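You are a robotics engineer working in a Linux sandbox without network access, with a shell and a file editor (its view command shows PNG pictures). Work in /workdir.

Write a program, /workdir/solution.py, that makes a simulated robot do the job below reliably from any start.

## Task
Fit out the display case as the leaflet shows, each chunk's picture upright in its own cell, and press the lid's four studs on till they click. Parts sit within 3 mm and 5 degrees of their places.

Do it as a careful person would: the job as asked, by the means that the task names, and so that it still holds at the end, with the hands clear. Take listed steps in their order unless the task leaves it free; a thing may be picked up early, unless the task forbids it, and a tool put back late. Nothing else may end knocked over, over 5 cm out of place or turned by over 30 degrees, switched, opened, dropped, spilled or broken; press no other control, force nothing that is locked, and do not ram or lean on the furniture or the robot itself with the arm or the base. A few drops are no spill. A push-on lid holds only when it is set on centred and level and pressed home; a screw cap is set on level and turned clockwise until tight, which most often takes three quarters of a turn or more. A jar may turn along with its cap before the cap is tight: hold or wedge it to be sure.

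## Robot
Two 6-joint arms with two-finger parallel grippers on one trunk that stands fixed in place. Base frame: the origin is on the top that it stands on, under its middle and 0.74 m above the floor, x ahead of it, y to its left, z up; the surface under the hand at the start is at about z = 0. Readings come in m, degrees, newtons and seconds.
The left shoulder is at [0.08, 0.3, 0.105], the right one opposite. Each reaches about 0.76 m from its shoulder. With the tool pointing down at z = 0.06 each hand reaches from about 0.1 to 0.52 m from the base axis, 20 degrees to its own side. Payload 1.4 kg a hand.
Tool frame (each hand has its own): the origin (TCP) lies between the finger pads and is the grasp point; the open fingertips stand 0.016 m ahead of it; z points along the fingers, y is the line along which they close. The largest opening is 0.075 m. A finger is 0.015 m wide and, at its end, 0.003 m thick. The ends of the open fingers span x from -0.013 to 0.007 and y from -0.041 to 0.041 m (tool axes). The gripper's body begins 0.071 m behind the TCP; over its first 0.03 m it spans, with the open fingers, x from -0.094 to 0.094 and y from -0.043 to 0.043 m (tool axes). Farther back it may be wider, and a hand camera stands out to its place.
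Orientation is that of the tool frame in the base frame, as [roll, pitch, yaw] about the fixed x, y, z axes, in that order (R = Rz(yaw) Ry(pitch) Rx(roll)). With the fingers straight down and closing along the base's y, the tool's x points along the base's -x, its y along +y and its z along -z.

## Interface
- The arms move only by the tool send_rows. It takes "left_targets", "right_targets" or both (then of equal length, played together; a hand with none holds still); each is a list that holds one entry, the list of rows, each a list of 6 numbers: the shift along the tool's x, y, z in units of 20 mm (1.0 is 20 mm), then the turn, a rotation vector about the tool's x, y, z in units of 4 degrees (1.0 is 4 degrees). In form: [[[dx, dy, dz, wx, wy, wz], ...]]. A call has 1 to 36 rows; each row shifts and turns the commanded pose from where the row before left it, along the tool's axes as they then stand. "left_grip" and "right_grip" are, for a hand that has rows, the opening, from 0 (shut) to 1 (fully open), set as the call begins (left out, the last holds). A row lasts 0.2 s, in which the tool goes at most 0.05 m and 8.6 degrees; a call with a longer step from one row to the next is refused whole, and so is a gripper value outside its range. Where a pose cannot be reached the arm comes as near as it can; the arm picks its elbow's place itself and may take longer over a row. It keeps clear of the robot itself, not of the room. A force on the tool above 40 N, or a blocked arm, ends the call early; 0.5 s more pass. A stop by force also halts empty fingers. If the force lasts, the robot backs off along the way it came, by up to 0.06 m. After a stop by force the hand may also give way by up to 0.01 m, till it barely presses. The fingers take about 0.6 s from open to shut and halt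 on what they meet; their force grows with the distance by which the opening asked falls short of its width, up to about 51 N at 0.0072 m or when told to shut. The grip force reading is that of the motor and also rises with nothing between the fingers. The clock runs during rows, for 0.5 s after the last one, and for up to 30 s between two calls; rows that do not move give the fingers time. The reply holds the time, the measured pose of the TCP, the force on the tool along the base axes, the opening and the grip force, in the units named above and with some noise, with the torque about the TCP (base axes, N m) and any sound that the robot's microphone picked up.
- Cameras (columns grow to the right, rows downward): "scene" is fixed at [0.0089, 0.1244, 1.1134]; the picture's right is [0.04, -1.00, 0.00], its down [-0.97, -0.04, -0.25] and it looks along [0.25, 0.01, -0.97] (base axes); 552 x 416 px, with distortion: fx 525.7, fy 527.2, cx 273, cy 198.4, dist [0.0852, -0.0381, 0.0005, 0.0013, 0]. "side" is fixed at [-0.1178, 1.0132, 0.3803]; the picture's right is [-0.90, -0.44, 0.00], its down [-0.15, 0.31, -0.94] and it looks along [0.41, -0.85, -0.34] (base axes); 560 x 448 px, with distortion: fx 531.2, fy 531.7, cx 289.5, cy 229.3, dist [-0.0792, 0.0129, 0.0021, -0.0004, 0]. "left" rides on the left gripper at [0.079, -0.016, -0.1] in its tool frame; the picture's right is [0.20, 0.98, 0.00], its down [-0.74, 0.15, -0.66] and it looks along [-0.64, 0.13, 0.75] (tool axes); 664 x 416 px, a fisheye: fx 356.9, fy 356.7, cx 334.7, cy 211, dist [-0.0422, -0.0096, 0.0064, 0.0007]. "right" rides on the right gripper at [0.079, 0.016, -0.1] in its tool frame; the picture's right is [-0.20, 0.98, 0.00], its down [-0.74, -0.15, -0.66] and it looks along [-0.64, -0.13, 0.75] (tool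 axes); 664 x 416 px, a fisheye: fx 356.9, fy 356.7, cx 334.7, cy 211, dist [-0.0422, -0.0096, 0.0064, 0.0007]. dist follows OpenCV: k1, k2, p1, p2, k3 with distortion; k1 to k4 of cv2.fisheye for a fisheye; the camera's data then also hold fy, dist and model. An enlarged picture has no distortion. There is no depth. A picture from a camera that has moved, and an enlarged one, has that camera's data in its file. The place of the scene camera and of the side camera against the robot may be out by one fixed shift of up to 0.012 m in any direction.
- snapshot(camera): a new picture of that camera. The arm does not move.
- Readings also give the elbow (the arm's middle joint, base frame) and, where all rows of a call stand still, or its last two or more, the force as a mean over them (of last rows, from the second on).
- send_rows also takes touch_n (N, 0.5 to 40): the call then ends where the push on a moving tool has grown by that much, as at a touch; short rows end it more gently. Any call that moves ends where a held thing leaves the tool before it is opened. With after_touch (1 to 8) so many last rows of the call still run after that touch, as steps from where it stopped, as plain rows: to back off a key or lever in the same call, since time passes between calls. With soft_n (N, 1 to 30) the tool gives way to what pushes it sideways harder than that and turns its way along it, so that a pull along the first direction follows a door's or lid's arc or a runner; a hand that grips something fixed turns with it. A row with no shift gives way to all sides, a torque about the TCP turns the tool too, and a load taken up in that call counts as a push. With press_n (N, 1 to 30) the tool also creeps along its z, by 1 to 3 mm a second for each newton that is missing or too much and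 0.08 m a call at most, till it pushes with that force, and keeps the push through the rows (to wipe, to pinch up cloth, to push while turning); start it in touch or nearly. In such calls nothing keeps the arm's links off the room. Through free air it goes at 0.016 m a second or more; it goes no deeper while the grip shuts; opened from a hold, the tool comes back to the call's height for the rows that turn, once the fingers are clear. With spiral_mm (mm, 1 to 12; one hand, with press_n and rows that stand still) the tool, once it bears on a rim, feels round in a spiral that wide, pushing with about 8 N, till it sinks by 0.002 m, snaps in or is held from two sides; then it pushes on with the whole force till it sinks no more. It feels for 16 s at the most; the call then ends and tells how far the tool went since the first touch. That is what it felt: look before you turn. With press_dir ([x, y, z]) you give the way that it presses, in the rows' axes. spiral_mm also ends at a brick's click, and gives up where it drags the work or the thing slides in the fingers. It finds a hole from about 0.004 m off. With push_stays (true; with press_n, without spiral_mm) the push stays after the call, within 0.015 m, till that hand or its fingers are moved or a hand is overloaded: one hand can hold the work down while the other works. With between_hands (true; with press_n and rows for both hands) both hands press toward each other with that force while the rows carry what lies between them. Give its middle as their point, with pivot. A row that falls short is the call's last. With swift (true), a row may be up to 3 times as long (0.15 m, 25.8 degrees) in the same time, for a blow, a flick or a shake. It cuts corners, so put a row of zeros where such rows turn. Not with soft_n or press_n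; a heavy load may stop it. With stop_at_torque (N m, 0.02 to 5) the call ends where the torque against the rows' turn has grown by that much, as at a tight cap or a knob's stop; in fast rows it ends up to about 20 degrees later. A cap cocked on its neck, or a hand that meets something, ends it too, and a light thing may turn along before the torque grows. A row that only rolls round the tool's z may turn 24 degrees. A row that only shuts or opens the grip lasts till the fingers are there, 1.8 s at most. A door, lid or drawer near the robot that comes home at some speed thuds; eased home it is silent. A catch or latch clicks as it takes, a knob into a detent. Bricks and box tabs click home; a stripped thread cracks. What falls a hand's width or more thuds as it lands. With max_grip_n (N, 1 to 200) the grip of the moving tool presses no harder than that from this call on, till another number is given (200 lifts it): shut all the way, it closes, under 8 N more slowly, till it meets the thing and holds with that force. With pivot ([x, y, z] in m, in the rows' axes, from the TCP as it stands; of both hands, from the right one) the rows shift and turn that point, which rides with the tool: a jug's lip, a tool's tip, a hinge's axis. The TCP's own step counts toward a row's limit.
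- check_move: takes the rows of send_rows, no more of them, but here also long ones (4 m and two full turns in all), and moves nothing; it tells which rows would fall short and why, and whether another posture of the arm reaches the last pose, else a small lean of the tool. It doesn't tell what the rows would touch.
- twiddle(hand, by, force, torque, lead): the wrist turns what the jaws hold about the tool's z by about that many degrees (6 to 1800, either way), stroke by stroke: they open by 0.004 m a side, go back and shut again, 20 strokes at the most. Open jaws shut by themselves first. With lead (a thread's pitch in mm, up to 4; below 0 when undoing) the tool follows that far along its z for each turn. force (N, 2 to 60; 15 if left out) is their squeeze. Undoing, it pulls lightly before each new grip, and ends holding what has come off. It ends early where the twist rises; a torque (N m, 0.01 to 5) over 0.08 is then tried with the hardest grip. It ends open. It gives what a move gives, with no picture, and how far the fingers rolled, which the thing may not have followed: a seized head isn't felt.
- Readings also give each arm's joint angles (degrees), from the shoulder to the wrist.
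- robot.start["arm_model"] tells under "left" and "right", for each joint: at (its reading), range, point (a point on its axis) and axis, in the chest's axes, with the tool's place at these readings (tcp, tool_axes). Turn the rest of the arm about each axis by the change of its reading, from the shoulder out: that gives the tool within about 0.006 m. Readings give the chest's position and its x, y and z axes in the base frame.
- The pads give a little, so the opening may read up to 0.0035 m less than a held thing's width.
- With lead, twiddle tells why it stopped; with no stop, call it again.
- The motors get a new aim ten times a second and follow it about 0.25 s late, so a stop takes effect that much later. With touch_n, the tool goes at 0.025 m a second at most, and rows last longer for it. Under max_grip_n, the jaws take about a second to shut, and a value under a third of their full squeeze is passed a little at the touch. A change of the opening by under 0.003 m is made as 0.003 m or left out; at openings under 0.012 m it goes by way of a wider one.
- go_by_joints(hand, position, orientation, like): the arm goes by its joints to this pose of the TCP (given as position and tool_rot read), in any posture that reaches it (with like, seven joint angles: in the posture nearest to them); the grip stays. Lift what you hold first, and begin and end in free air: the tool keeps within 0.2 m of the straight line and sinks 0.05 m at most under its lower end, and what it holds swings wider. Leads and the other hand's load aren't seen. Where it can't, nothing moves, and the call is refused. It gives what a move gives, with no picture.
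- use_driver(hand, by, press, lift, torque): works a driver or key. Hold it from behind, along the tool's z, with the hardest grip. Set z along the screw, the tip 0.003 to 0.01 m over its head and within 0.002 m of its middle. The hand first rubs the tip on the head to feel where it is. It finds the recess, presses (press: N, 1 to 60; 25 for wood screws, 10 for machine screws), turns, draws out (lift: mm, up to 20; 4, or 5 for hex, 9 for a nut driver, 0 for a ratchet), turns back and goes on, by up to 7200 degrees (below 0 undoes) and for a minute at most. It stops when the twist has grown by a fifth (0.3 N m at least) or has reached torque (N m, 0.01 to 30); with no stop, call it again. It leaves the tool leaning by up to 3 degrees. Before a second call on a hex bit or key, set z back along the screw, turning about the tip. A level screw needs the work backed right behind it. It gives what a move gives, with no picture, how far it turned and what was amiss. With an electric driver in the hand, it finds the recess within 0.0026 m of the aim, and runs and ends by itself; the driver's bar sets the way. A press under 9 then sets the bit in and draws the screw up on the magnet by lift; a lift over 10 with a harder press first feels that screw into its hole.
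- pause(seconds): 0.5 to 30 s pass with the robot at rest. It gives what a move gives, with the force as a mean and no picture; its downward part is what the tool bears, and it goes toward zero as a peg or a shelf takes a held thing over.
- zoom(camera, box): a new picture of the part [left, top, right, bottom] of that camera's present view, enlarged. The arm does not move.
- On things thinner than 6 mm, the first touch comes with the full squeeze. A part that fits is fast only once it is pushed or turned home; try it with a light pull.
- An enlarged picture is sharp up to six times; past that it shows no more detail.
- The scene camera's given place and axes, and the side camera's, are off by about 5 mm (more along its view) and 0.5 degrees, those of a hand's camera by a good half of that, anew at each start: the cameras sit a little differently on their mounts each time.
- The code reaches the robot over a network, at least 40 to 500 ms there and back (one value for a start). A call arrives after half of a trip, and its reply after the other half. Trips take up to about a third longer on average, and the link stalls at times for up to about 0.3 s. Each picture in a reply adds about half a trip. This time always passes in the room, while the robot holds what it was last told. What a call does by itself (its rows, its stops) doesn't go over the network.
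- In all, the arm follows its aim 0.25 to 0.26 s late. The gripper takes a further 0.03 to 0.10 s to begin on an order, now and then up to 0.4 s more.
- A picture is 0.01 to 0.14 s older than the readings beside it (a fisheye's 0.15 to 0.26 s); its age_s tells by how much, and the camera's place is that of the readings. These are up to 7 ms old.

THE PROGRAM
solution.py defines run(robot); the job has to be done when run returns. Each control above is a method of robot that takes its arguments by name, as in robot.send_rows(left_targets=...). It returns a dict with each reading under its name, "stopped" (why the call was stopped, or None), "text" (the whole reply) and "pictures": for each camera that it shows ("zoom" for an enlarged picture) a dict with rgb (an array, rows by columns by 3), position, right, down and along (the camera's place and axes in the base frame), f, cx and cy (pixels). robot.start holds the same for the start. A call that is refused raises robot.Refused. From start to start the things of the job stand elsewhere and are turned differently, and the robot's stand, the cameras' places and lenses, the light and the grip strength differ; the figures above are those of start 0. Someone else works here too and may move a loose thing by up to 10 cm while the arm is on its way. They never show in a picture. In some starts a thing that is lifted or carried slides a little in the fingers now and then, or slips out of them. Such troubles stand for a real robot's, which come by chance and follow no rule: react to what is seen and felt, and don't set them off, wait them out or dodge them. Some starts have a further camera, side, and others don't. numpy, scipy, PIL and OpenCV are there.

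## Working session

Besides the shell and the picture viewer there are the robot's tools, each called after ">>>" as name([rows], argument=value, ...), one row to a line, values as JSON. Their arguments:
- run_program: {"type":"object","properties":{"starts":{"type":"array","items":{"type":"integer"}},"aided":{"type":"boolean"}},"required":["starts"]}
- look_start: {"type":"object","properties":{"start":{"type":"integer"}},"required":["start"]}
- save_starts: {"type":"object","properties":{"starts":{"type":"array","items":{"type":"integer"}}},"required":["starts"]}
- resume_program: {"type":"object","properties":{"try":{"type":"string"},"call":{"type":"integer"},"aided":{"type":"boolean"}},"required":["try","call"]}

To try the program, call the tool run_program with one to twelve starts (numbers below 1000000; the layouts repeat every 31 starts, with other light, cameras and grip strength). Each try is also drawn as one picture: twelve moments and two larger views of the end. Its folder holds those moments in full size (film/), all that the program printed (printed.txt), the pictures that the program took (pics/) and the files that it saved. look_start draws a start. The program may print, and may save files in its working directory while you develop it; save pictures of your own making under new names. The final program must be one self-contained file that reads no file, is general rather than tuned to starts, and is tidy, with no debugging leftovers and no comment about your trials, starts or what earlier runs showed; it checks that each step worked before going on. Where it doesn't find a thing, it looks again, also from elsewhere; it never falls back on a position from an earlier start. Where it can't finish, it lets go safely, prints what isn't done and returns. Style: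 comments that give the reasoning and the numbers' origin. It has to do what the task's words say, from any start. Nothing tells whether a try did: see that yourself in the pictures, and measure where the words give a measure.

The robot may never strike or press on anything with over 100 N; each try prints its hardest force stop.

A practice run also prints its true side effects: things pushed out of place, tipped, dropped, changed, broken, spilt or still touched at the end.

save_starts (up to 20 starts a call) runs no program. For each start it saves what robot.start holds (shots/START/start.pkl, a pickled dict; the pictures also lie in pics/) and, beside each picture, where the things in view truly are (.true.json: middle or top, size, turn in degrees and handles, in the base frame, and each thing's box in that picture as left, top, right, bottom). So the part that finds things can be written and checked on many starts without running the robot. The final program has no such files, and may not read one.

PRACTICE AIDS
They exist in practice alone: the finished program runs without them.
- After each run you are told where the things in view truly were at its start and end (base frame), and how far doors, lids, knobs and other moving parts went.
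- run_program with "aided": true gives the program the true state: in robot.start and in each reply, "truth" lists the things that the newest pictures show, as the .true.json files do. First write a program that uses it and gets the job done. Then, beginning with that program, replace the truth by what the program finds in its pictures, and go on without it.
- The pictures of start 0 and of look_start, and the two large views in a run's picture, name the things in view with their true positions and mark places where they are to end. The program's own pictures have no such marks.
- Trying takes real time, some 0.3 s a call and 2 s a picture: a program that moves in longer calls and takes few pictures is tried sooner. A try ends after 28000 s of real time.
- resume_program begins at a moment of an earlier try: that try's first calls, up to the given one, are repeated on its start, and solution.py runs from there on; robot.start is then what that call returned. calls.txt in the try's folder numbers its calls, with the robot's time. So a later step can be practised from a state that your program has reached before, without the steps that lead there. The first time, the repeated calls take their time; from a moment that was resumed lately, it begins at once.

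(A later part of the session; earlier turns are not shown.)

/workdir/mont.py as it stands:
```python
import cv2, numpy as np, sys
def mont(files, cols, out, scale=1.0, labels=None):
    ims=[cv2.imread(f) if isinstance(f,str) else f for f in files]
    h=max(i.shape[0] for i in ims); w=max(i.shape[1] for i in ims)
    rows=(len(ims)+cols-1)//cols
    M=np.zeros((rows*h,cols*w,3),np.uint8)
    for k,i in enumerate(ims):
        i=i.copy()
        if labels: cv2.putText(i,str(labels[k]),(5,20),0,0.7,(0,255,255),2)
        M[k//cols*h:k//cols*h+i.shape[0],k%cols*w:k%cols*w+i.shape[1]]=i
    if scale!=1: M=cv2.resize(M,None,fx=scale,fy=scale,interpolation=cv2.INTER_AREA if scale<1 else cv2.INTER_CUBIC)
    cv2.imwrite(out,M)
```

>>> run_program(starts=[5,3], aided=true)

```text
start 5: the program crashed; ended at 108 s after 55 calls; force stops 0; side effects: case long is still touched; picture: runs/012_start5/film.png
truly, at the start (base frame, m): display case middle [0.342, 0.188, 0.024], turned -88.0 degrees; long divider middle [0.322, 0.544, 0.019], turned -91.0 degrees; short divider middle [0.226, 0.545, 0.019], turned -91.0 degrees; short divider middle [0.258, 0.545, 0.019], turned -91.0 degrees; short divider middle [0.29, 0.544, 0.019], turned -91.0 degrees; red painted chunk middle [0.326, -0.333, 0.01], turned -21.0 degrees; yellow painted chunk middle [0.218, 0.158, 0.01], turned -108.0 degrees; blue painted chunk middle [0.232, -0.264, 0.01], turned 55.0 degrees; pink painted chunk middle [0.486, 0.115, 0.01], turned 65.0 degrees; green painted chunk middle [0.221, -0.134, 0.01], turned 19.0 degrees; black painted chunk middle [0.129, 0.025, 0.01], turned -56.0 degrees; orange painted chunk middle [0.186, -0.188, 0.01], turned 5.0 degrees; purple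 painted chunk middle [0.143, 0.145, 0.01], turned 35.0 degrees; clear lid middle [0.554, -0.128, 0.012], turned 145.0 degrees; press stud middle [0.403, 0.579, 0.008], turned -13.0 degrees; press stud middle [0.449, 0.211, 0.008], turned -87.0 degrees
truly, at the end (base frame, m): display case middle [0.342, 0.188, 0.024], turned -88.0 degrees; long divider middle [0.343, 0.193, 0.052], turned -88.0 degrees; short divider middle [0.228, 0.545, 0.019], turned -91.0 degrees; short divider middle [0.26, 0.545, 0.019], turned -91.0 degrees; short divider middle [0.292, 0.544, 0.019], turned -90.0 degrees; red painted chunk middle [0.326, -0.333, 0.01], turned -21.0 degrees; yellow painted chunk middle [0.218, 0.158, 0.01], turned -108.0 degrees; blue painted chunk middle [0.232, -0.264, 0.01], turned 55.0 degrees; pink painted chunk middle [0.486, 0.115, 0.01], turned 65.0 degrees; green painted chunk middle [0.221, -0.134, 0.01], turned 19.0 degrees; black painted chunk middle [0.129, 0.025, 0.01], turned -56.0 degrees; orange painted chunk middle [0.186, -0.188, 0.01], turned 5.0 degrees; purple painted chunk middle [0.143, 0.145, 0.01], turned 35.0 degrees; clear lid middle [0.554, -0.128, 0.012], turned 145.0 degrees; press stud middle [0.403, 0.579, 0.008], turned -13.0 degrees; press stud middle [0.449, 0.211, 0.008], turned -87.0 degrees
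Traceback (most recent call last):
  File "solution.py", line 1818, in run
    job.line_up(arm,seat,.033,.7*MM)
    ~~~~~~~~~~~^^^^^^^^^^^^^^^^^^^^^
  File "solution.py", line 1737, in line_up
    raise Setback(f"the {part.name} could not be lined up")
<run_path>.Setback: the long divider could not be lined up

start 3: the program crashed; ended at 150 s after 56 calls; force stops 0; side effects: none; picture: runs/012_start3/film.png
truly, at the start (base frame, m): display case middle [0.329, 0.183, 0.024], turned 47.0 degrees; long divider middle [0.358, 0.52, 0.019], turned -90.0 degrees; short divider middle [0.262, 0.52, 0.019], turned -90.0 degrees; short divider middle [0.294, 0.52, 0.019], turned -90.0 degrees; short divider middle [0.326, 0.52, 0.019], turned -90.0 degrees; red painted chunk middle [0.217, -0.201, 0.01], turned 177.0 degrees; yellow painted chunk middle [0.333, -0.162, 0.01], turned -55.0 degrees; blue painted chunk middle [0.266, -0.124, 0.01], turned 14.0 degrees; pink painted chunk middle [0.345, -0.345, 0.01], turned -103.0 degrees; green painted chunk middle [0.212, -0.269, 0.01], turned 17.0 degrees; black painted chunk middle [0.321, -0.025, 0.01], turned 51.0 degrees; orange painted chunk middle [0.173, -0.093, 0.01], turned 142.0 degrees; purple painted chunk middle [0.254, -0.03, 0.01], turned -106.0 degrees; clear lid middle [0.528, -0.166, 0.012], turned -126.0 degrees; press stud middle [0.45, 0.398, 0.008], turned 136.0 degrees; press stud middle [0.324, 0.685, 0.008], turned -68.0 degrees
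truly, at the end (base frame, m): display case middle [0.329, 0.183, 0.024], turned 47.0 degrees; long divider middle [0.358, 0.52, 0.019], turned -90.0 degrees; short divider middle [0.262, 0.52, 0.019], turned -90.0 degrees; short divider middle [0.294, 0.52, 0.019], turned -90.0 degrees; short divider middle [0.326, 0.52, 0.019], turned -90.0 degrees; red painted chunk middle [0.217, -0.201, 0.01], turned 177.0 degrees; yellow painted chunk middle [0.333, -0.162, 0.01], turned -55.0 degrees; blue painted chunk middle [0.266, -0.124, 0.01], turned 14.0 degrees; pink painted chunk middle [0.345, -0.345, 0.01], turned -103.0 degrees; green painted chunk middle [0.212, -0.269, 0.01], turned 17.0 degrees; black painted chunk middle [0.321, -0.025, 0.01], turned 51.0 degrees; orange painted chunk middle [0.173, -0.093, 0.01], turned 142.0 degrees; purple painted chunk middle [0.254, -0.03, 0.01], turned -106.0 degrees; clear lid middle [0.528, -0.166, 0.012], turned -126.0 degrees; press stud middle [0.45, 0.398, 0.008], turned 136.0 degrees; press stud middle [0.324, 0.685, 0.008], turned -68.0 degrees
Traceback (most recent call last):
  File "solution.py", line 1814, in run
    job.find_front(); log('case yaw',yaw_of(job.case.T)/DEG)
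    ~~~~~~~~~~~~~~^^
  File "solution.py", line 1538, in find_front
    raise Setback("the nameplate was not seen")
<run_path>.Setback: the nameplate was not seen
```

```bash
cd /workdir && cut -c1-220 runs/012_start5/log.txt
```

```text
  12  11   send l 24 {} [-99.6 489.9 171.4] F [0.01, -0.31, 0.1] gap 0.0749 
  14  12   send r 13 {} [ 308.4 -300.4  170.6] F [-0.29, -0.6, -0.25] gap 0.0749 
  22  22   fit#1 case scene 1 share 0.81 n 618 d [-0.64 -3.52 -9.95  0.11  0.19 -0.53] sd [0.13 0.16 0.64 0.14 0.25 0.05]
  24  22   fit#2 leaflet scene 1 share 1.00 n 220 d [ 1.04 -0.51  4.39  0.62 -0.78  0.03] sd [0.2  0.14 0.55 0.17 0.15 0.07]
  26  22   fit#3 rack scene 1 share 0.90 n 834 d [-9.38  5.26 -1.59 -0.05 -0.38 -0.88] sd [0.22 0.11 0.54 0.11 0.11 0.03]
  26  22   fit#4 yellow chunk scene 1 share 0.77 n 2285 d [  -1.34    1.19   -0.18    0.     -0.02 -108.48] sd [0.07 0.09 0.66 0.12 0.12 0.48]
  27  22   fit#5 blue chunk scene 1 share 0.86 n 2285 d [-1.44 -0.18  0.02 -0.    0.   54.92] sd [0.17 0.19 0.79 0.1  0.12 0.56]
  27  22   fit#6 pink chunk scene 1 share 0.73 n 2285 d [-1.04 -0.73 -0.04  0.01  0.   65.58] sd [0.08 0.13 0.45 0.1  0.12 0.56]
  28  22   fit#7 green chunk scene 1 share 0.82 n 2285 d [ 0.36 -1.55  0.03 -0.   -0.   19.24] sd [0.07 0.12 0.56 0.09 0.12 0.45]
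  28  22   fit#8 black chunk scene 1 share 0.79 n 2285 d [ -4.68   3.13  -0.03  -0.    -0.   -56.22] sd [0.11 0.09 0.54 0.09 0.11 0.7 ]
  28  22   fit#9 orange chunk scene 1 share 0.85 n 2285 d [ 0.49 -1.32 -0.02  0.   -0.    4.6 ] sd [0.08 0.14 0.54 0.09 0.11 0.61]
  29  22   fit#10 purple chunk scene 1 share 0.85 n 2285 d [-2.17 -2.73 -0.    0.   -0.   35.49] sd [0.09 0.07 0.47 0.09 0.11 0.58]
  29  22   fit#11 lid scene 1 share 1.00 n 373 d [ 3.31 -1.15 -3.17  0.08 -0.5  -0.32] sd [0.19 0.07 0.41 0.08 0.06 0.05]
  30  22   fit#12 stud 1 scene 1 share 0.89 n 59 d [-1.89 -1.31 -0.02 -0.    0.    0.11] sd [0.28 0.27 0.57 0.08 0.09 2.47]
  30  22   fit#13 stud 2 scene 1 share 0.94 n 62 d [-0.79 -0.5  -0.01 -0.    0.    0.23] sd [0.22 0.29 0.56 0.08 0.09 2.47]
  30  22   fit#14 stud 3 scene 1 share 0.97 n 64 d [-1.93 -0.07 -0.    0.    0.   -0.04] sd [0.22 0.18 0.4  0.08 0.09 2.46]
  31  22   fit#15 stud 4 scene 1 share 0.95 n 63 d [-2.08 -0.67 -0.   -0.   -0.   -0.15] sd [0.23 0.16 0.38 0.08 0.09 2.46]
  41  23   send l 23 {'left_grip': 1.0} [282.2 179.1 177.4] F [-1.27, -0.32, -0.86] gap 0.0749 
  48  25   send l 31 {'left_grip': 1.0} [284.8 420.2 177.8] F [0.75, -0.17, 0.32] gap 0.0749 
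  53  27   send l 22 {} [305.8 344.9 171.5] F [-0.2, 0.37, 0.32] gap 0.0749 
  58  28   send r 26 {'right_grip': 1.0} [ 294.4 -197.2  180.7] F [0.16, -0.04, -0.3] gap 0.0749 
  59  29   fit#16 red chunk right 1 share 0.95 n 2285 d [  0.87  -2.13   0.86   1.23  -0.57 -18.42] sd [0.37 0.47 0.86 1.07 1.08 0.51]
  59  29 mat [-0.06 -0.44  0.73  0.77]
  59  29 case True [323.84 173.02  -0.15] 91.5
  59  29 leaflet True [515.02 244.13   0.12] 0.0
  59  29 rack True [304.93 529.06  -0.05] -90.8
  59  29 long divider False [304.92 529.06   4.45] -90.8
  59  29 short divider 1 False [272.93 529.52   4.44] -90.8
  59  29 short divider 2 False [240.93 529.98   4.43] -90.8
  59  29 short divider 3 False [208.93 530.43   4.41] -90.8
  59  29 red chunk True [ 323.94 -311.35    0.  ] -18.2
  59  29 yellow chunk True [188.52 143.67  -0.01] -108.5
  59  29 blue chunk True [ 213.04 -275.78    0.04] 54.9
  59  29 pink chunk True [468.08 106.02   0.07] 65.6
  59  29 green chunk True [ 202.54 -148.88    0.02] 19.2
  59  29 black chunk True [103.6    7.63  -0.01] -56.2
  59  29 orange chunk True [ 165.91 -204.2     0.02] 4.6
  59  29 purple chunk True [125.33 133.77  -0.02] 35.5
  59  29 lid True [ 535.1 -145.3    0. ] 144.7
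  59  29 stud 1 True [540.17 516.71   0.  ] 0.1
  59  29 stud 2 True [385.25 563.52   0.  ] 0.2
  59  29 stud 3 True [434.09 293.94   0.  ] -0.0
  59  29 stud 4 True [429.91 195.34   0.  ] -0.2
  64  30   send r 26 {} [ 310.5 -300.9  179.8] F [0.42, 0.37, 0.74] gap 0.0749 
  67  31   send l 16 {'left_grip': 1.0} [171.1 156.9 134.9] F [-0.09, 0.56, -0.48] gap 0.0749 
  68  32   fit#17 case left 1 share 0.97 n 548 d [ -1.85 -22.69   6.97  -2.03   1.49  -2.17] sd [0.15 0.16 0.13 0.07 0.14 0.11]
  68  32 nameplate left 1.0 0.4736644
  68  32 case yaw -88.65710739255371
  68  32 plan long divider at [0.31 0.54 0.  ] cost 0.08 direct 0.08 left tilt 0 None
  72  33   send l 23 {'left_grip': 0.27} [312.2 564.9 110. ] F [-0.62, -0.37, -0.54] gap 0.0201 
  73  34   fit#18 rack left 1 share 0.91 n 363 d [-3.4   1.37 -3.68 -1.45  0.61  0.45] sd [0.11 0.09 0.23 0.14 0.17 0.08]
  74  34   fit#19 long divider left 1 share 0.96 n 77 d [ 0.    0.11  0.22 -0.42 -0.01  0.01] sd [1.46 0.44 0.54 0.9  0.26 0.08]
  75  35   send l 7 {} [318.4 566.7  60.3] F [0.22, -0.45, 0.27] gap 0.0201 
  76  36   fit#20 rack left 1 share 0.90 n 363 d [ 0.29 -1.16 -0.65 -0.59  0.4  -0.2 ] sd [0.1  0.06 0.13 0.09 0.11 0.07]
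  77  36   fit#21 long divider left 1 share 0.76 n 80 d [ 0.01 -0.07  0.14  0.31 -0.   -0.07] sd [1.52 0.2  0.47 0.4  0.21 0.06]
  78  37   send l 7 {} [316.6 566.1  30.5] F [-0.05, 0.2, 0.55] gap 0.0201 
  80  38   send l 4 {} [318.  566.2  30.1] F [-1.88, -1.56, -0.27] gap 0.0201 
  80  38 at grasp [ 0.18 -0.02  0.7   0.02 -0.45  0.05]
  83  39   send l 5 {'left_grip': 0.0} [318.  566.8  30.1] F [-1.15, -1.57, 0.06] gap 0.0053 
  88  40   send l 10 {} [319.1 567.3 103.2] F [0.12, -0.02, -0.85] gap 0.0053 
  90  41   fit#22 long divider left 1 share 0.83 n 47 d [ 0.09  0.05  0.57 -0.45 -0.22  0.06] sd [2.22 0.13 0.92 0.23 1.04 0.2 ]
  90  41 in hand long divider [ 18.23  -0.02  24.46 179.72  -0.05  -0.09]
  96  42   send l 13 {} [338.2 201.1 109. ] F [1.33, -0.29, -0.04] gap 0.0053 
  98  43   fit#23 case left 1 share 0.86 n 313 d [ 2.77  0.93 -0.85  0.17 -0.72 -0.  ] sd [0.32 0.05 0.12 0.17 0.11 0.04]
  98  43   fit#24 long divider left 1 share 0.96 n 55 d [-0.02 -0.1  -0.   -0.23  0.02  0.02] sd [2.33 0.12 0.94 0.19 1.16 0.19]
  98  43 in hand long divider [ 18.12   0.04  24.61 179.63  -0.05   0.32]
 105  44   send l 16 {} [343.2 203.9  64.5] F [-1.0, 0.5, -0.6] gap 0.0053 
 107  45   fit#25 case left 1 share 0.83 n 275 d [ 0.99  0.26 -0.13  0.26 -0.34 -0.08] sd [0.48 0.04 0.08 0.16 0.07 0.04]
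 107  45   fit#26 long divider left 1 share 0.96 n 55 d [-0.   -0.02  0.2  -0.06  0.    0.02] sd [2.45 0.12 0.96 0.17 1.24 0.19]
 107  45 in hand long divider [ 18.03   0.06  24.52 179.57  -0.06   0.52]
 107  45 line up [-1.89  2.07 32.01  0.31  0.33  0.36] 2.9395104780701513
 113  46   send l 14 {} [343.  204.8  63.3] F [-0.1, -0.1, -0.6] gap 0.0053 
 114  47   fit#27 case left 1 share 0.81 n 269 d [-0.05  0.57  0.04  0.17 -0.11  0.1 ] sd [0.46 0.04 0.08 0.14 0.07 0.04]
 115  47   fit#28 long divider left 1 share 0.96 n 55 d [ 0.01 -0.    0.12 -0.01 -0.01  0.  ] sd [2.55 0.12 0.97 0.17 1.3  0.19]
 115  47 in hand long divider [ 18.     0.07  24.44 179.55  -0.07   0.57]
 115  47 line up [-2.54  1.47 30.82  0.09  0.45  0.36] 2.5633100286365504
 121  48   send l 14 {} [343.5 205.1  64.3] F [-0.7, 0.3, -1.0] gap 0.0053 
 123  49   fit#29 case left 1 share 0.80 n 265 d [-0.06 -0.17 -0.23  0.05 -0.04  0.08] sd [0.44 0.04 0.08 0.14 0.07 0.04]
 123  49   fit#30 long divider left 1 share 0.96 n 55 d [-0.02 -0.    0.   -0.    0.07 -0.01] sd [2.65 0.12 0.99 0.16 1.34 0.19]
 123  49 in hand long divider [ 17.97   0.07  24.46 179.54  -0.05   0.67]
 123  49 line up [-2.64  2.52 31.92  0.49  0.39  0.48] 3.6732030364870574
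 128  50   send l 14 {} [342.6 205.2  62.9] F [0.6, -0.8, 0.3] gap 0.0053 
 129  51   fit#31 case left 1 share 0.83 n 275 d [ 0.35  0.09  0.03  0.1  -0.04 -0.07] sd [0.41 0.04 0.08 0.13 0.06 0.04]
 129  51   fit#32 long divider left 1 share 0.96 n 55 d [-0.01  0.01  0.13 -0.01  0.05 -0.01] sd [2.75 0.12 1.   0.16 1.38 0.2 ]
 129  51 in hand long divider [ 17.96   0.07  24.38 179.52  -0.05   0.73]
 129  51 line up [-2.96  1.64 30.55  0.35  0.42  0.54] 2.999209928566171
 135  52   send l 14 {} [343.  205.3  64.2] F [-1.7, -0.1, -0.8] gap 0.0053 
 136  53   fit#33 case left 1 share 0.81 n 270 d [ 0.37  0.12  0.12  0.02 -0.14 -0.  ] sd [0.42 0.04 0.08 0.13 0.07 0.04]
 136  53   fit#34 long divider left 1 share 0.96 n 55 d [-0.01  0.01  0.13 -0.01  0.04 -0.  ] sd [2.84 0.12 1.01 0.16 1.41 0.2 ]
 136  53 in hand long divider [ 17.95   0.06  24.29 179.53  -0.04   0.77]
 136  53 line up [-3.    1.96 31.9   0.42  0.25  0.46] 3.055578786647348
 142  54   send l 14 {} [342.4 205.3  63.5] F [-1.3, 0.6, -0.5] gap 0.0053 
 143  55   fit#35 case left 1 share 0.80 n 266 d [ 0.6   0.05 -0.08  0.08 -0.04 -0.11] sd [0.4  0.04 0.08 0.12 0.06 0.04]
 143  55   fit#36 long divider left 1 share 0.96 n 55 d [ 0.03  0.01  0.09 -0.   -0.07 -0.  ] sd [2.93 0.12 1.02 0.16 1.43 0.2 ]
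 143  55 in hand long divider [ 17.97   0.05  24.23 179.52  -0.04   0.7 ]
 143  55 line up [-3.38  1.51 31.3   0.5   0.2   0.45] 3.4086092196158044
```

```bash
cd /workdir && cut -c1-200 runs/012_start3/log.txt | grep -v "True\|False"
```

```text
  11  11   send l 16 {} [261.5 157.2 171.5] F [0.48, 0.19, 0.63] gap 0.0751 
  14  12   send r 13 {} [ 304.3 -342.6  171.9] F [0.09, 0.01, 0.75] gap 0.0751 
  23  22   fit#1 case scene 1 share 0.77 n 591 d [-2.11  5.69  3.26 -0.34  0.1  -0.84] sd [0.16 0.18 0.69 0.18 0.3  0.06]
  24  22   fit#2 leaflet scene 1 share 0.33 n 40 d [  0.94 -22.47   0.     0.12  -0.01  -6.13] sd [4.65 0.5  0.73 0.3  0.22 0.64]
  24  22   fit#3 leaflet scene 1 share 0.57 n 125 d [-1.42 -2.62 -0.05 -0.01  0.01  1.7 ] sd [0.11 0.78 1.57 0.26 0.27 0.05]
  24  22   fit#4 leaflet scene 1 share 0.12 n 25 d [-5.07 -0.47 -0.    0.    0.   -0.76] sd [0.6  0.9  1.71 0.27 0.25 0.25]
  24  22   fit#5 leaflet scene 1 share 0.08 n 12 d [ 9.45 -2.7  -0.15  0.04 -0.11  2.62] sd [1.84 6.91 3.15 0.27 0.27 0.42]
  27  22   fit#6 rack scene 1 share 0.61 n 557 d [ 8.08  7.21  1.93  0.33 -0.21 -0.12] sd [0.3  0.23 0.85 0.17 0.14 0.07]
  27  22   fit#7 red chunk scene 1 share 0.92 n 2285 d [  2.23   2.88  -0.08  -7.69  -4.85 177.99] sd [0.26 0.31 0.81 0.12 0.19 0.68]
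  27  22   fit#8 blue chunk scene 1 share 0.90 n 2285 d [-0.16 -4.5   0.08  0.    0.03 13.62] sd [0.22 0.06 0.62 0.12 0.19 0.49]
  28  22   fit#9 pink chunk scene 1 share 0.68 n 2285 d [  -1.23   -0.53   -0.13    0.01    0.   -101.67] sd [0.23 0.13 0.61 0.11 0.18 0.74]
  28  22   fit#10 green chunk scene 1 share 0.89 n 2285 d [ 0.77 -0.66 -0.01  0.01  0.02 18.41] sd [0.23 0.08 0.56 0.11 0.18 0.44]
  29  22   fit#11 black chunk scene 1 share 0.14 n 2285 d [  0.41   2.36  -0.08  -0.77  -0.78 172.1 ] sd [0.23 0.61 1.36 0.11 0.17 2.26]
  29  22   fit#12 black chunk scene 1 share 0.14 n 2285 d [ 1.56 -0.55  0.09  0.   -0.01 -6.84] sd [0.26 0.73 1.51 0.11 0.17 2.35]
  29  22   fit#13 black chunk scene 1 share 0.08 n 2285 d [   7.28   -7.68   -0.71   -1.64    0.18 -140.67] sd [0.4  0.66 1.33 0.11 0.16 2.04]
  29  22   fit#14 black chunk scene 1 share 0.11 n 2285 d [ -6.28   4.72  -0.56  -0.91   0.73 136.32] sd [0.71 0.29 1.06 0.11 0.17 2.05]
  30  22   fit#15 purple chunk scene 1 share 0.85 n 2285 d [   7.69   -2.35    0.12   -0.      0.01 -105.17] sd [0.12 0.17 0.47 0.11 0.18 0.62]
  30  22   fit#16 lid scene 1 share 0.48 n 172 d [-2.84  4.1  -0.55  0.08  0.05 -0.14] sd [0.16 0.09 0.71 0.14 0.13 0.06]
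  30  22   fit#17 lid scene 1 share 0.40 n 145 d [-1.13  2.83 -0.33  0.09  0.05 -0.05] sd [0.16 0.1  0.76 0.14 0.13 0.07]
  31  22   fit#18 lid scene 1 share 0.47 n 169 d [-3.29  1.33 -0.37  0.06  0.03 -0.12] sd [0.16 0.09 0.71 0.14 0.13 0.06]
  31  22   fit#19 lid scene 1 share 0.47 n 170 d [-1.69  2.47 -0.47  0.07  0.04 -0.11] sd [0.16 0.09 0.71 0.14 0.13 0.06]
  31  22   fit#20 stud 1 scene 1 share 0.74 n 49 d [-0.16  0.18 -0.12 -0.01  0.02  0.16] sd [0.27 0.4  1.04 0.11 0.16 2.47]
  31  22   fit#21 stud 1 scene 1 share 0.72 n 47 d [-1.28  3.41 -0.06 -0.    0.   -0.  ] sd [0.43 0.83 1.37 0.11 0.16 2.47]
  31  22   fit#22 stud 1 scene 1 share 0.42 n 27 d [ 2.55 -0.16 -0.    0.01  0.    0.03] sd [0.33 0.29 0.45 0.11 0.16 2.48]
  32  22   fit#23 stud 1 scene 1 share 0.49 n 32 d [-1.13 -1.53  0.02  0.    0.   -0.1 ] sd [0.4  0.23 0.55 0.11 0.16 2.49]
  32  22   fit#24 stud 2 scene 1 share 0.71 n 46 d [-1.31  3.69 -0.06 -0.    0.    0.  ] sd [0.43 0.83 1.36 0.11 0.16 2.47]
  32  22   fit#25 stud 2 scene 1 share 0.42 n 27 d [ 2.74  0.05 -0.    0.01  0.    0.02] sd [0.33 0.29 0.45 0.11 0.16 2.48]
  32  22   fit#26 stud 2 scene 1 share 0.49 n 32 d [-0.93 -1.34  0.02  0.    0.   -0.09] sd [0.4  0.23 0.55 0.11 0.16 2.49]
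  32  22   fit#27 stud 2 scene 1 share 0.46 n 30 d [ 3.14  1.6   0.   -0.   -0.    0.04] sd [0.34 0.25 0.46 0.11 0.16 2.48]
  32  22   fit#28 stud 3 scene 1 share 0.41 n 26 d [ 2.71  0.15 -0.    0.01  0.    0.01] sd [0.33 0.29 0.45 0.11 0.16 2.48]
  33  22   fit#29 stud 3 scene 1 share 0.49 n 32 d [-0.96 -1.23  0.02  0.    0.   -0.09] sd [0.4  0.23 0.55 0.11 0.16 2.49]
  33  22   fit#30 stud 3 scene 1 share 0.46 n 30 d [-0.76  1.75  0.   -0.   -0.01  0.02] sd [0.34 0.25 0.46 0.11 0.16 2.48]
  33  22   fit#31 stud 3 scene 1 share 0.58 n 38 d [ 1.89 -0.76  0.02  0.01  0.   -0.2 ] sd [0.42 0.2  0.58 0.11 0.16 2.48]
  33  22   fit#32 stud 4 scene 1 share 0.41 n 26 d [ 2.71  0.15 -0.    0.01  0.    0.01] sd [0.33 0.29 0.45 0.11 0.16 2.48]
  33  22   fit#33 stud 4 scene 1 share 0.49 n 32 d [-0.96 -1.23  0.02  0.    0.   -0.09] sd [0.4  0.23 0.55 0.11 0.16 2.49]
  33  22   fit#34 stud 4 scene 1 share 0.46 n 30 d [-0.76  1.75  0.   -0.   -0.01  0.02] sd [0.34 0.25 0.46 0.11 0.16 2.48]
  33  22   fit#35 stud 4 scene 1 share 0.58 n 38 d [ 1.89 -0.76  0.02  0.01  0.   -0.2 ] sd [0.42 0.2  0.58 0.11 0.16 2.48]
  45  23   send l 20 {'left_grip': 1.0} [284.7 420.2 178. ] F [-1.19, 0.27, -0.94] gap 0.0751 
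  47  24   fit#36 leaflet left 1 share 0.41 n 48 d [-0.79 -0.36 -1.22  0.4   0.23 -0.78] sd [6.02 3.29 7.57 1.67 1.39 1.33]
  48  24   fit#37 leaflet left 1 share 0.07 n 10 d [-0.2   1.46  1.22 -0.22  0.01  0.31] sd [4.01 4.96 9.55 0.98 1.37 0.58]
  48  24   fit#38 leaflet left 1 share 0.11 n 10 d [-17.71  -2.76  -7.7   -1.23   0.97  -0.39] sd [3.09 5.97 5.28 1.31 1.63 0.79]
  48  24   fit#39 leaflet left 1 share 0.12 n 8 d [-11.36  15.74  19.11   1.47  -4.36   2.61] sd [4.57 3.52 5.77 1.6  1.7  1.46]
  48  24   fit#40 black chunk left 1 share 0.00 n 0 d [0. 0. 0. 0. 0. 0.] sd [19.59 13.21 17.93  2.01  2.37 57.33]
  49  24   fit#41 black chunk left 1 share 0.00 n 0 d [0. 0. 0. 0. 0. 0.] sd [ 6.64  7.22  7.6   2.    2.46 57.34]
  49  24   fit#42 black chunk left 1 share 0.18 n 2285 d [-49.39  40.57 -17.07  48.04 -73.91 124.07] sd [0.81 0.85 1.72 1.67 1.78 1.21]
  49  24   fit#43 black chunk left 1 share 0.17 n 2285 d [-67.57 -34.61 -48.24  39.43  38.72 164.23] sd [1.37 0.58 1.49 1.49 1.57 1.11]
  50  24   fit#44 stud 3 left 1 share 1.00 n 44 d [ 14.35  -4.84 -26.2   -1.69   4.15   0.15] sd [3.88 0.67 5.77 1.59 1.65 2.47]
  50  24   fit#45 stud 4 left 1 share 0.46 n 20 d [ 0.67 -3.82 -1.05 -0.27  0.4  -0.1 ] sd [0.3  0.42 4.05 1.6  1.58 2.48]
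  50  24   fit#46 stud 4 left 1 share 1.00 n 72 d [-26.5    7.08  19.03  -1.53  -2.18   0.07] sd [6.52 1.52 5.02 1.32 0.75 2.49]
  58  25   send l 31 {'left_grip': 1.0} [281.8 175.1 175.7] F [0.99, 0.31, 0.41] gap 0.0751 
  60  26   fit#47 leaflet left 1 share 0.01 n 0 d [-4.08  0.2  -0.04 -0.    0.02 -0.53] sd [1.4  5.48 4.67 1.34 1.72 0.78]
  60  26   fit#48 leaflet left 1 share 0.03 n 1 d [ 0.39  0.01  0.   -0.   -0.   -0.  ] sd [2.09 6.22 6.58 1.37 1.76 1.94]
  61  26   fit#49 black chunk left 1 share 0.03 n 2285 d [  85.88   55.98   59.49  -31.53   42.74 -158.74] sd [2.61 1.21 1.44 1.09 0.99 3.18]
  61  26   fit#50 black chunk left 1 share 0.00 n 0 d [0. 0. 0. 0. 0. 0.] sd [ 3.63  4.57  7.91  1.37  1.76 57.33]
  62  26   fit#51 black chunk left 1 share 0.11 n 2285 d [ 41.79  43.75 -28.81  -2.5    6.41 122.05] sd [0.42 1.31 1.16 1.09 0.8  1.17]
  62  26   fit#52 black chunk left 1 share 0.00 n 0 d [0. 0. 0. 0. 0. 0.] sd [ 3.66  4.63  7.71  1.37  1.76 57.33]
  67  27   send l 21 {} [304.5 331.6 159.4] F [-0.36, -0.08, 0.42] gap 0.0751 
  71  28   send r 21 {'right_grip': 1.0} [ 376.1 -179.7  180.2] F [-1.5, -0.01, -1.33] gap 0.0751 
  73  29   fit#53 leaflet right 1 share 0.00 n 0 d [ 6.98 -4.64  4.39  0.31  0.32 -0.12] sd [16.09  5.31 10.01  1.53  2.06  2.44]
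  73  29   fit#54 leaflet right 1 share 0.00 n 0 d [ 1.56 -1.03  0.98  0.07  0.08 -0.02] sd [16.71  5.83 10.4   1.57  2.06  2.45]
  74  29   fit#55 yellow chunk right 1 share 0.86 n 2285 d [  0.18  -0.25   1.9    0.3    0.23 -57.16] sd [0.62 0.49 0.88 1.34 1.82 0.45]
  74  29   fit#56 black chunk right 1 share 0.61 n 2285 d [ -43.93   41.42  -33.69   -2.63   -5.35 -105.92] sd [0.4  1.31 0.84 1.13 0.21 3.3 ]
  75  29   fit#57 orange chunk right 1 share 0.94 n 2285 d [  6.16   0.54   6.63   2.42  -5.36 136.66] sd [0.48 0.16 0.68 0.42 0.2  0.6 ]
  80  30   send r 23 {} [ 299.3 -345.6  196.4] F [0.11, -0.23, 0.59] gap 0.0751 
  83  31   send l 16 {'left_grip': 1.0} [220.1 621.1 128.1] F [-0.64, -1.36, -0.62] gap 0.0751 
  89  33   send l 16 {} [306.7 333.5 162.3] F [-0.5, 0.64, 0.44] gap 0.0751 
  93  34   send r 23 {'right_grip': 1.0} [ 493.9 -323.7  208.4] F [-0.35, -0.19, -0.65] gap 0.0751 
  95  35   fit#58 leaflet right 1 share 0.00 n 0 d [0. 0. 0. 0. 0. 0.] sd [13.88  7.95 10.78  0.66  1.64  2.5 ]
  95  35   fit#59 leaflet right 1 share 0.00 n 0 d [0. 0. 0. 0. 0. 0.] sd [13.76  7.07 10.62  0.66  1.64  2.5 ]
  95  35   fit#60 leaflet right 1 share 0.00 n 0 d [0. 0. 0. 0. 0. 0.] sd [13.22  6.04  9.97  0.9   1.53  2.5 ]
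  95  35   fit#61 leaflet right 1 share 0.00 n 0 d [0. 0. 0. 0. 0. 0.] sd [13.35  6.95  9.96  0.84  1.56  2.5 ]
 100  36   send r 23 {} [ 294.  -349.4  202.6] F [-0.1, 0.75, 0.77] gap 0.0751 
 104  37   send l 21 {'left_grip': 1.0} [ 118.5 -119.9  174.7] F [-1.53, 2.26, -1.04] gap 0.0751 
 106  38   fit#62 leaflet left 1 share 0.00 n 0 d [0. 0. 0. 0. 0. 0.] sd [ 6.96 33.83 15.91  1.7   1.37  2.5 ]
 107  38   fit#63 leaflet left 1 share 0.00 n 0 d [0. 0. 0. 0. 0. 0.] sd [ 7.87 37.25 16.68  1.67  1.37  2.5 ]
 107  38   fit#64 leaflet left 1 share 0.00 n 0 d [-0.  0. -0.  0.  0.  0.] sd [10.66 42.67 17.81  1.61  1.37  2.5 ]
 107  38   fit#65 leaflet left 1 share 0.00 n 0 d [0. 0. 0. 0. 0. 0.] sd [25.52 41.56 18.56  1.52  1.42  2.5 ]
 110  39   send l 13 {'left_grip': 1.0} [420.7  85.5 175.7] F [0.22, 0.28, -0.4] gap 0.0751 
 113  40   fit#66 leaflet left 1 share 0.01 n 0 d [ 5.37  1.98 -0.37 -0.18  0.05  1.09] sd [4.48 2.12 6.73 1.28 1.47 1.19]
 113  40   fit#67 leaflet left 1 share 0.97 n 31 d [-7.34 11.73 -7.61 -2.54 -4.13  0.28] sd [5.33 7.03 5.65 1.13 0.94 1.7 ]
 113  40 mat [-0.06 -0.45  0.74  0.89]
 118  41   send l 24 {'left_grip': 1.0} [225.4 564.4 121.3] F [0.18, 0.02, 0.71] gap 0.0751 
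 120  42   fit#68 case left 1 share 0.25 n 96 d [23.45 57.59 25.38  2.52  1.12 -4.15] sd [1.16 2.35 1.39 0.38 0.53 0.93]
 120  42   fit#69 case left 1 share 0.26 n 102 d [43.38 57.53 24.63  1.28  0.86 -3.54] sd [0.64 1.88 1.27 0.27 0.39 0.54]
 123  43   send l 15 {} [293.6 228.8 156.8] F [-0.23, 0.12, 0.36] gap 0.0751 
 124  44   fit#70 case scene 1 share 0.57 n 229 d [-7.84  5.51  0.56  0.08 -0.06  0.79] sd [0.24 0.27 0.65 0.13 0.13 0.12]
 128  45   send l 15 {'left_grip': 1.0} [224.1 566.  124.2] F [-1.07, -1.11, -1.0] gap 0.0751 
 129  46   fit#71 case left 1 share 0.15 n 61 d [19.53 22.17  6.95 -0.22 -1.79 -5.15] sd [3.06 3.23 1.92 0.45 0.53 0.8 ]
 129  46   fit#72 case left 1 share 0.19 n 77 d [38.85 43.   18.6   0.27 -0.35 -5.04] sd [0.55 1.96 1.32 0.37 0.37 0.54]
 132  47   send l 15 {} [294.4 226.9 160.6] F [-0.08, -0.37, 0.45] gap 0.0751 
 134  48   fit#73 case scene 1 share 0.60 n 234 d [-6.3   7.15  0.54  0.07 -0.07  0.65] sd [0.24 0.27 0.63 0.13 0.13 0.12]
 137  49   send l 15 {'left_grip': 1.0} [222.4 565.5 120.6] F [-1.02, -1.29, -0.51] gap 0.0751 
 139  50   fit#74 case left 1 share 0.14 n 56 d [16.2  27.    6.94 -0.83 -1.98 -4.98] sd [2.82 3.29 1.98 0.42 0.5  0.83]
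 139  50   fit#75 case left 1 share 0.22 n 88 d [39.15 54.21 22.75  1.43  0.71 -5.7 ] sd [0.65 2.24 1.42 0.34 0.45 0.72]
 142  51   send l 15 {} [294.2 227.2 160.8] F [0.28, 0.65, 1.01] gap 0.0751 
 143  52   fit#76 case scene 1 share 0.60 n 231 d [-10.26   4.2    0.5    0.07  -0.06   0.55] sd [0.24 0.26 0.62 0.12 0.13 0.12]
 148  53   send r 27 {'right_grip': 1.0} [235.7 -22.1 159.5] F [-0.44, -0.47, -0.5] gap 0.0751 
 149  54   fit#77 case right 1 share 0.11 n 49 d [ 30.54 -38.27   6.4    1.31  -1.    -8.15] sd [0.96 1.21 1.01 0.35 0.23 0.29]
 149  54   fit#78 case right 1 share 0.17 n 69 d [ 30.34 -42.28   3.78  -0.46  -0.9  -15.16] sd [0.73 1.05 0.83 0.23 0.21 0.23]
 154  55   send r 27 {} [ 300.5 -347.5  199.3] F [-0.12, -0.39, 1.13] gap 0.0751 
 155  56   fit#79 case scene 1 share 0.59 n 227 d [-6.81  7.16  0.46  0.08 -0.05  0.39] sd [0.23 0.26 0.6  0.12 0.13 0.12]
```

View /workdir/runs/012_start5/film.png

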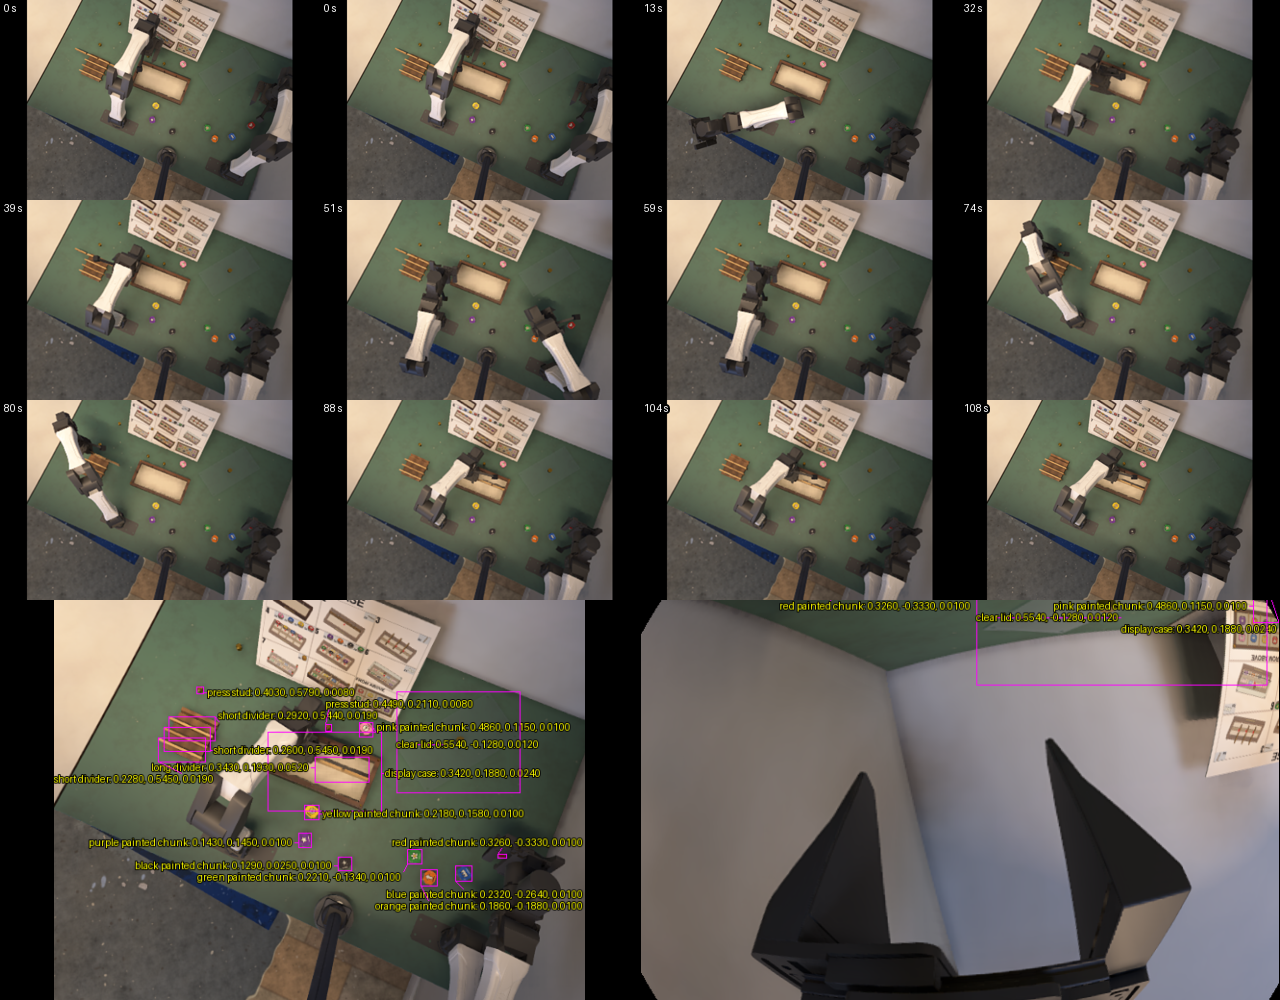

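```bash
cd /workdir && cat fits.py; python fits.py 012_start3 3 16 21 31 56 68 H330 C3; ls runs/012_start3/pics | head -30
```

```text
import sys,pickle,cv2,glob
from mont import mont
def load(run):
    f=open(glob.glob(f'runs/{run}/fits.pkl')[0],'rb'); D={}
    try:
        while True: x=pickle.load(f); D[x[0]]=x
    except EOFError: return D
if __name__=='__main__':
    ims=[];lab=[];H=330; cols=3
    for a in sys.argv[1:]:
        if a.startswith('H'): H=int(a[1:])
        elif a.startswith('C'): cols=int(a[1:])
        elif '_' in a: D=load(a); r=a.split('start')[1]
        else:
            for j in D[int(a)][2]:
                i=cv2.imdecode(j,1); ims.append(cv2.resize(i,(i.shape[1]*H//i.shape[0],H),interpolation=cv2.INTER_AREA)); lab.append(f'{r} #{a} '+D[int(a)][1])
    mont(ims,min(cols,len(ims)),'v/a.png',1,lab)
000_left.json
000_left.png
000_right.json
000_right.png
000_scene.json
000_scene.png
000_side.json
000_side.png
001_scene.json
001_scene.png
002_zoom.json
002_zoom.png
003_zoom.json
003_zoom.png
004_zoom.json
004_zoom.png
005_zoom.json
005_zoom.png
006_zoom.json
006_zoom.png
007_zoom.json
007_zoom.png
008_zoom.json
008_zoom.png
009_zoom.json
009_zoom.png
010_zoom.json
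010_zoom.png
014_scene.json
014_scene.png
```

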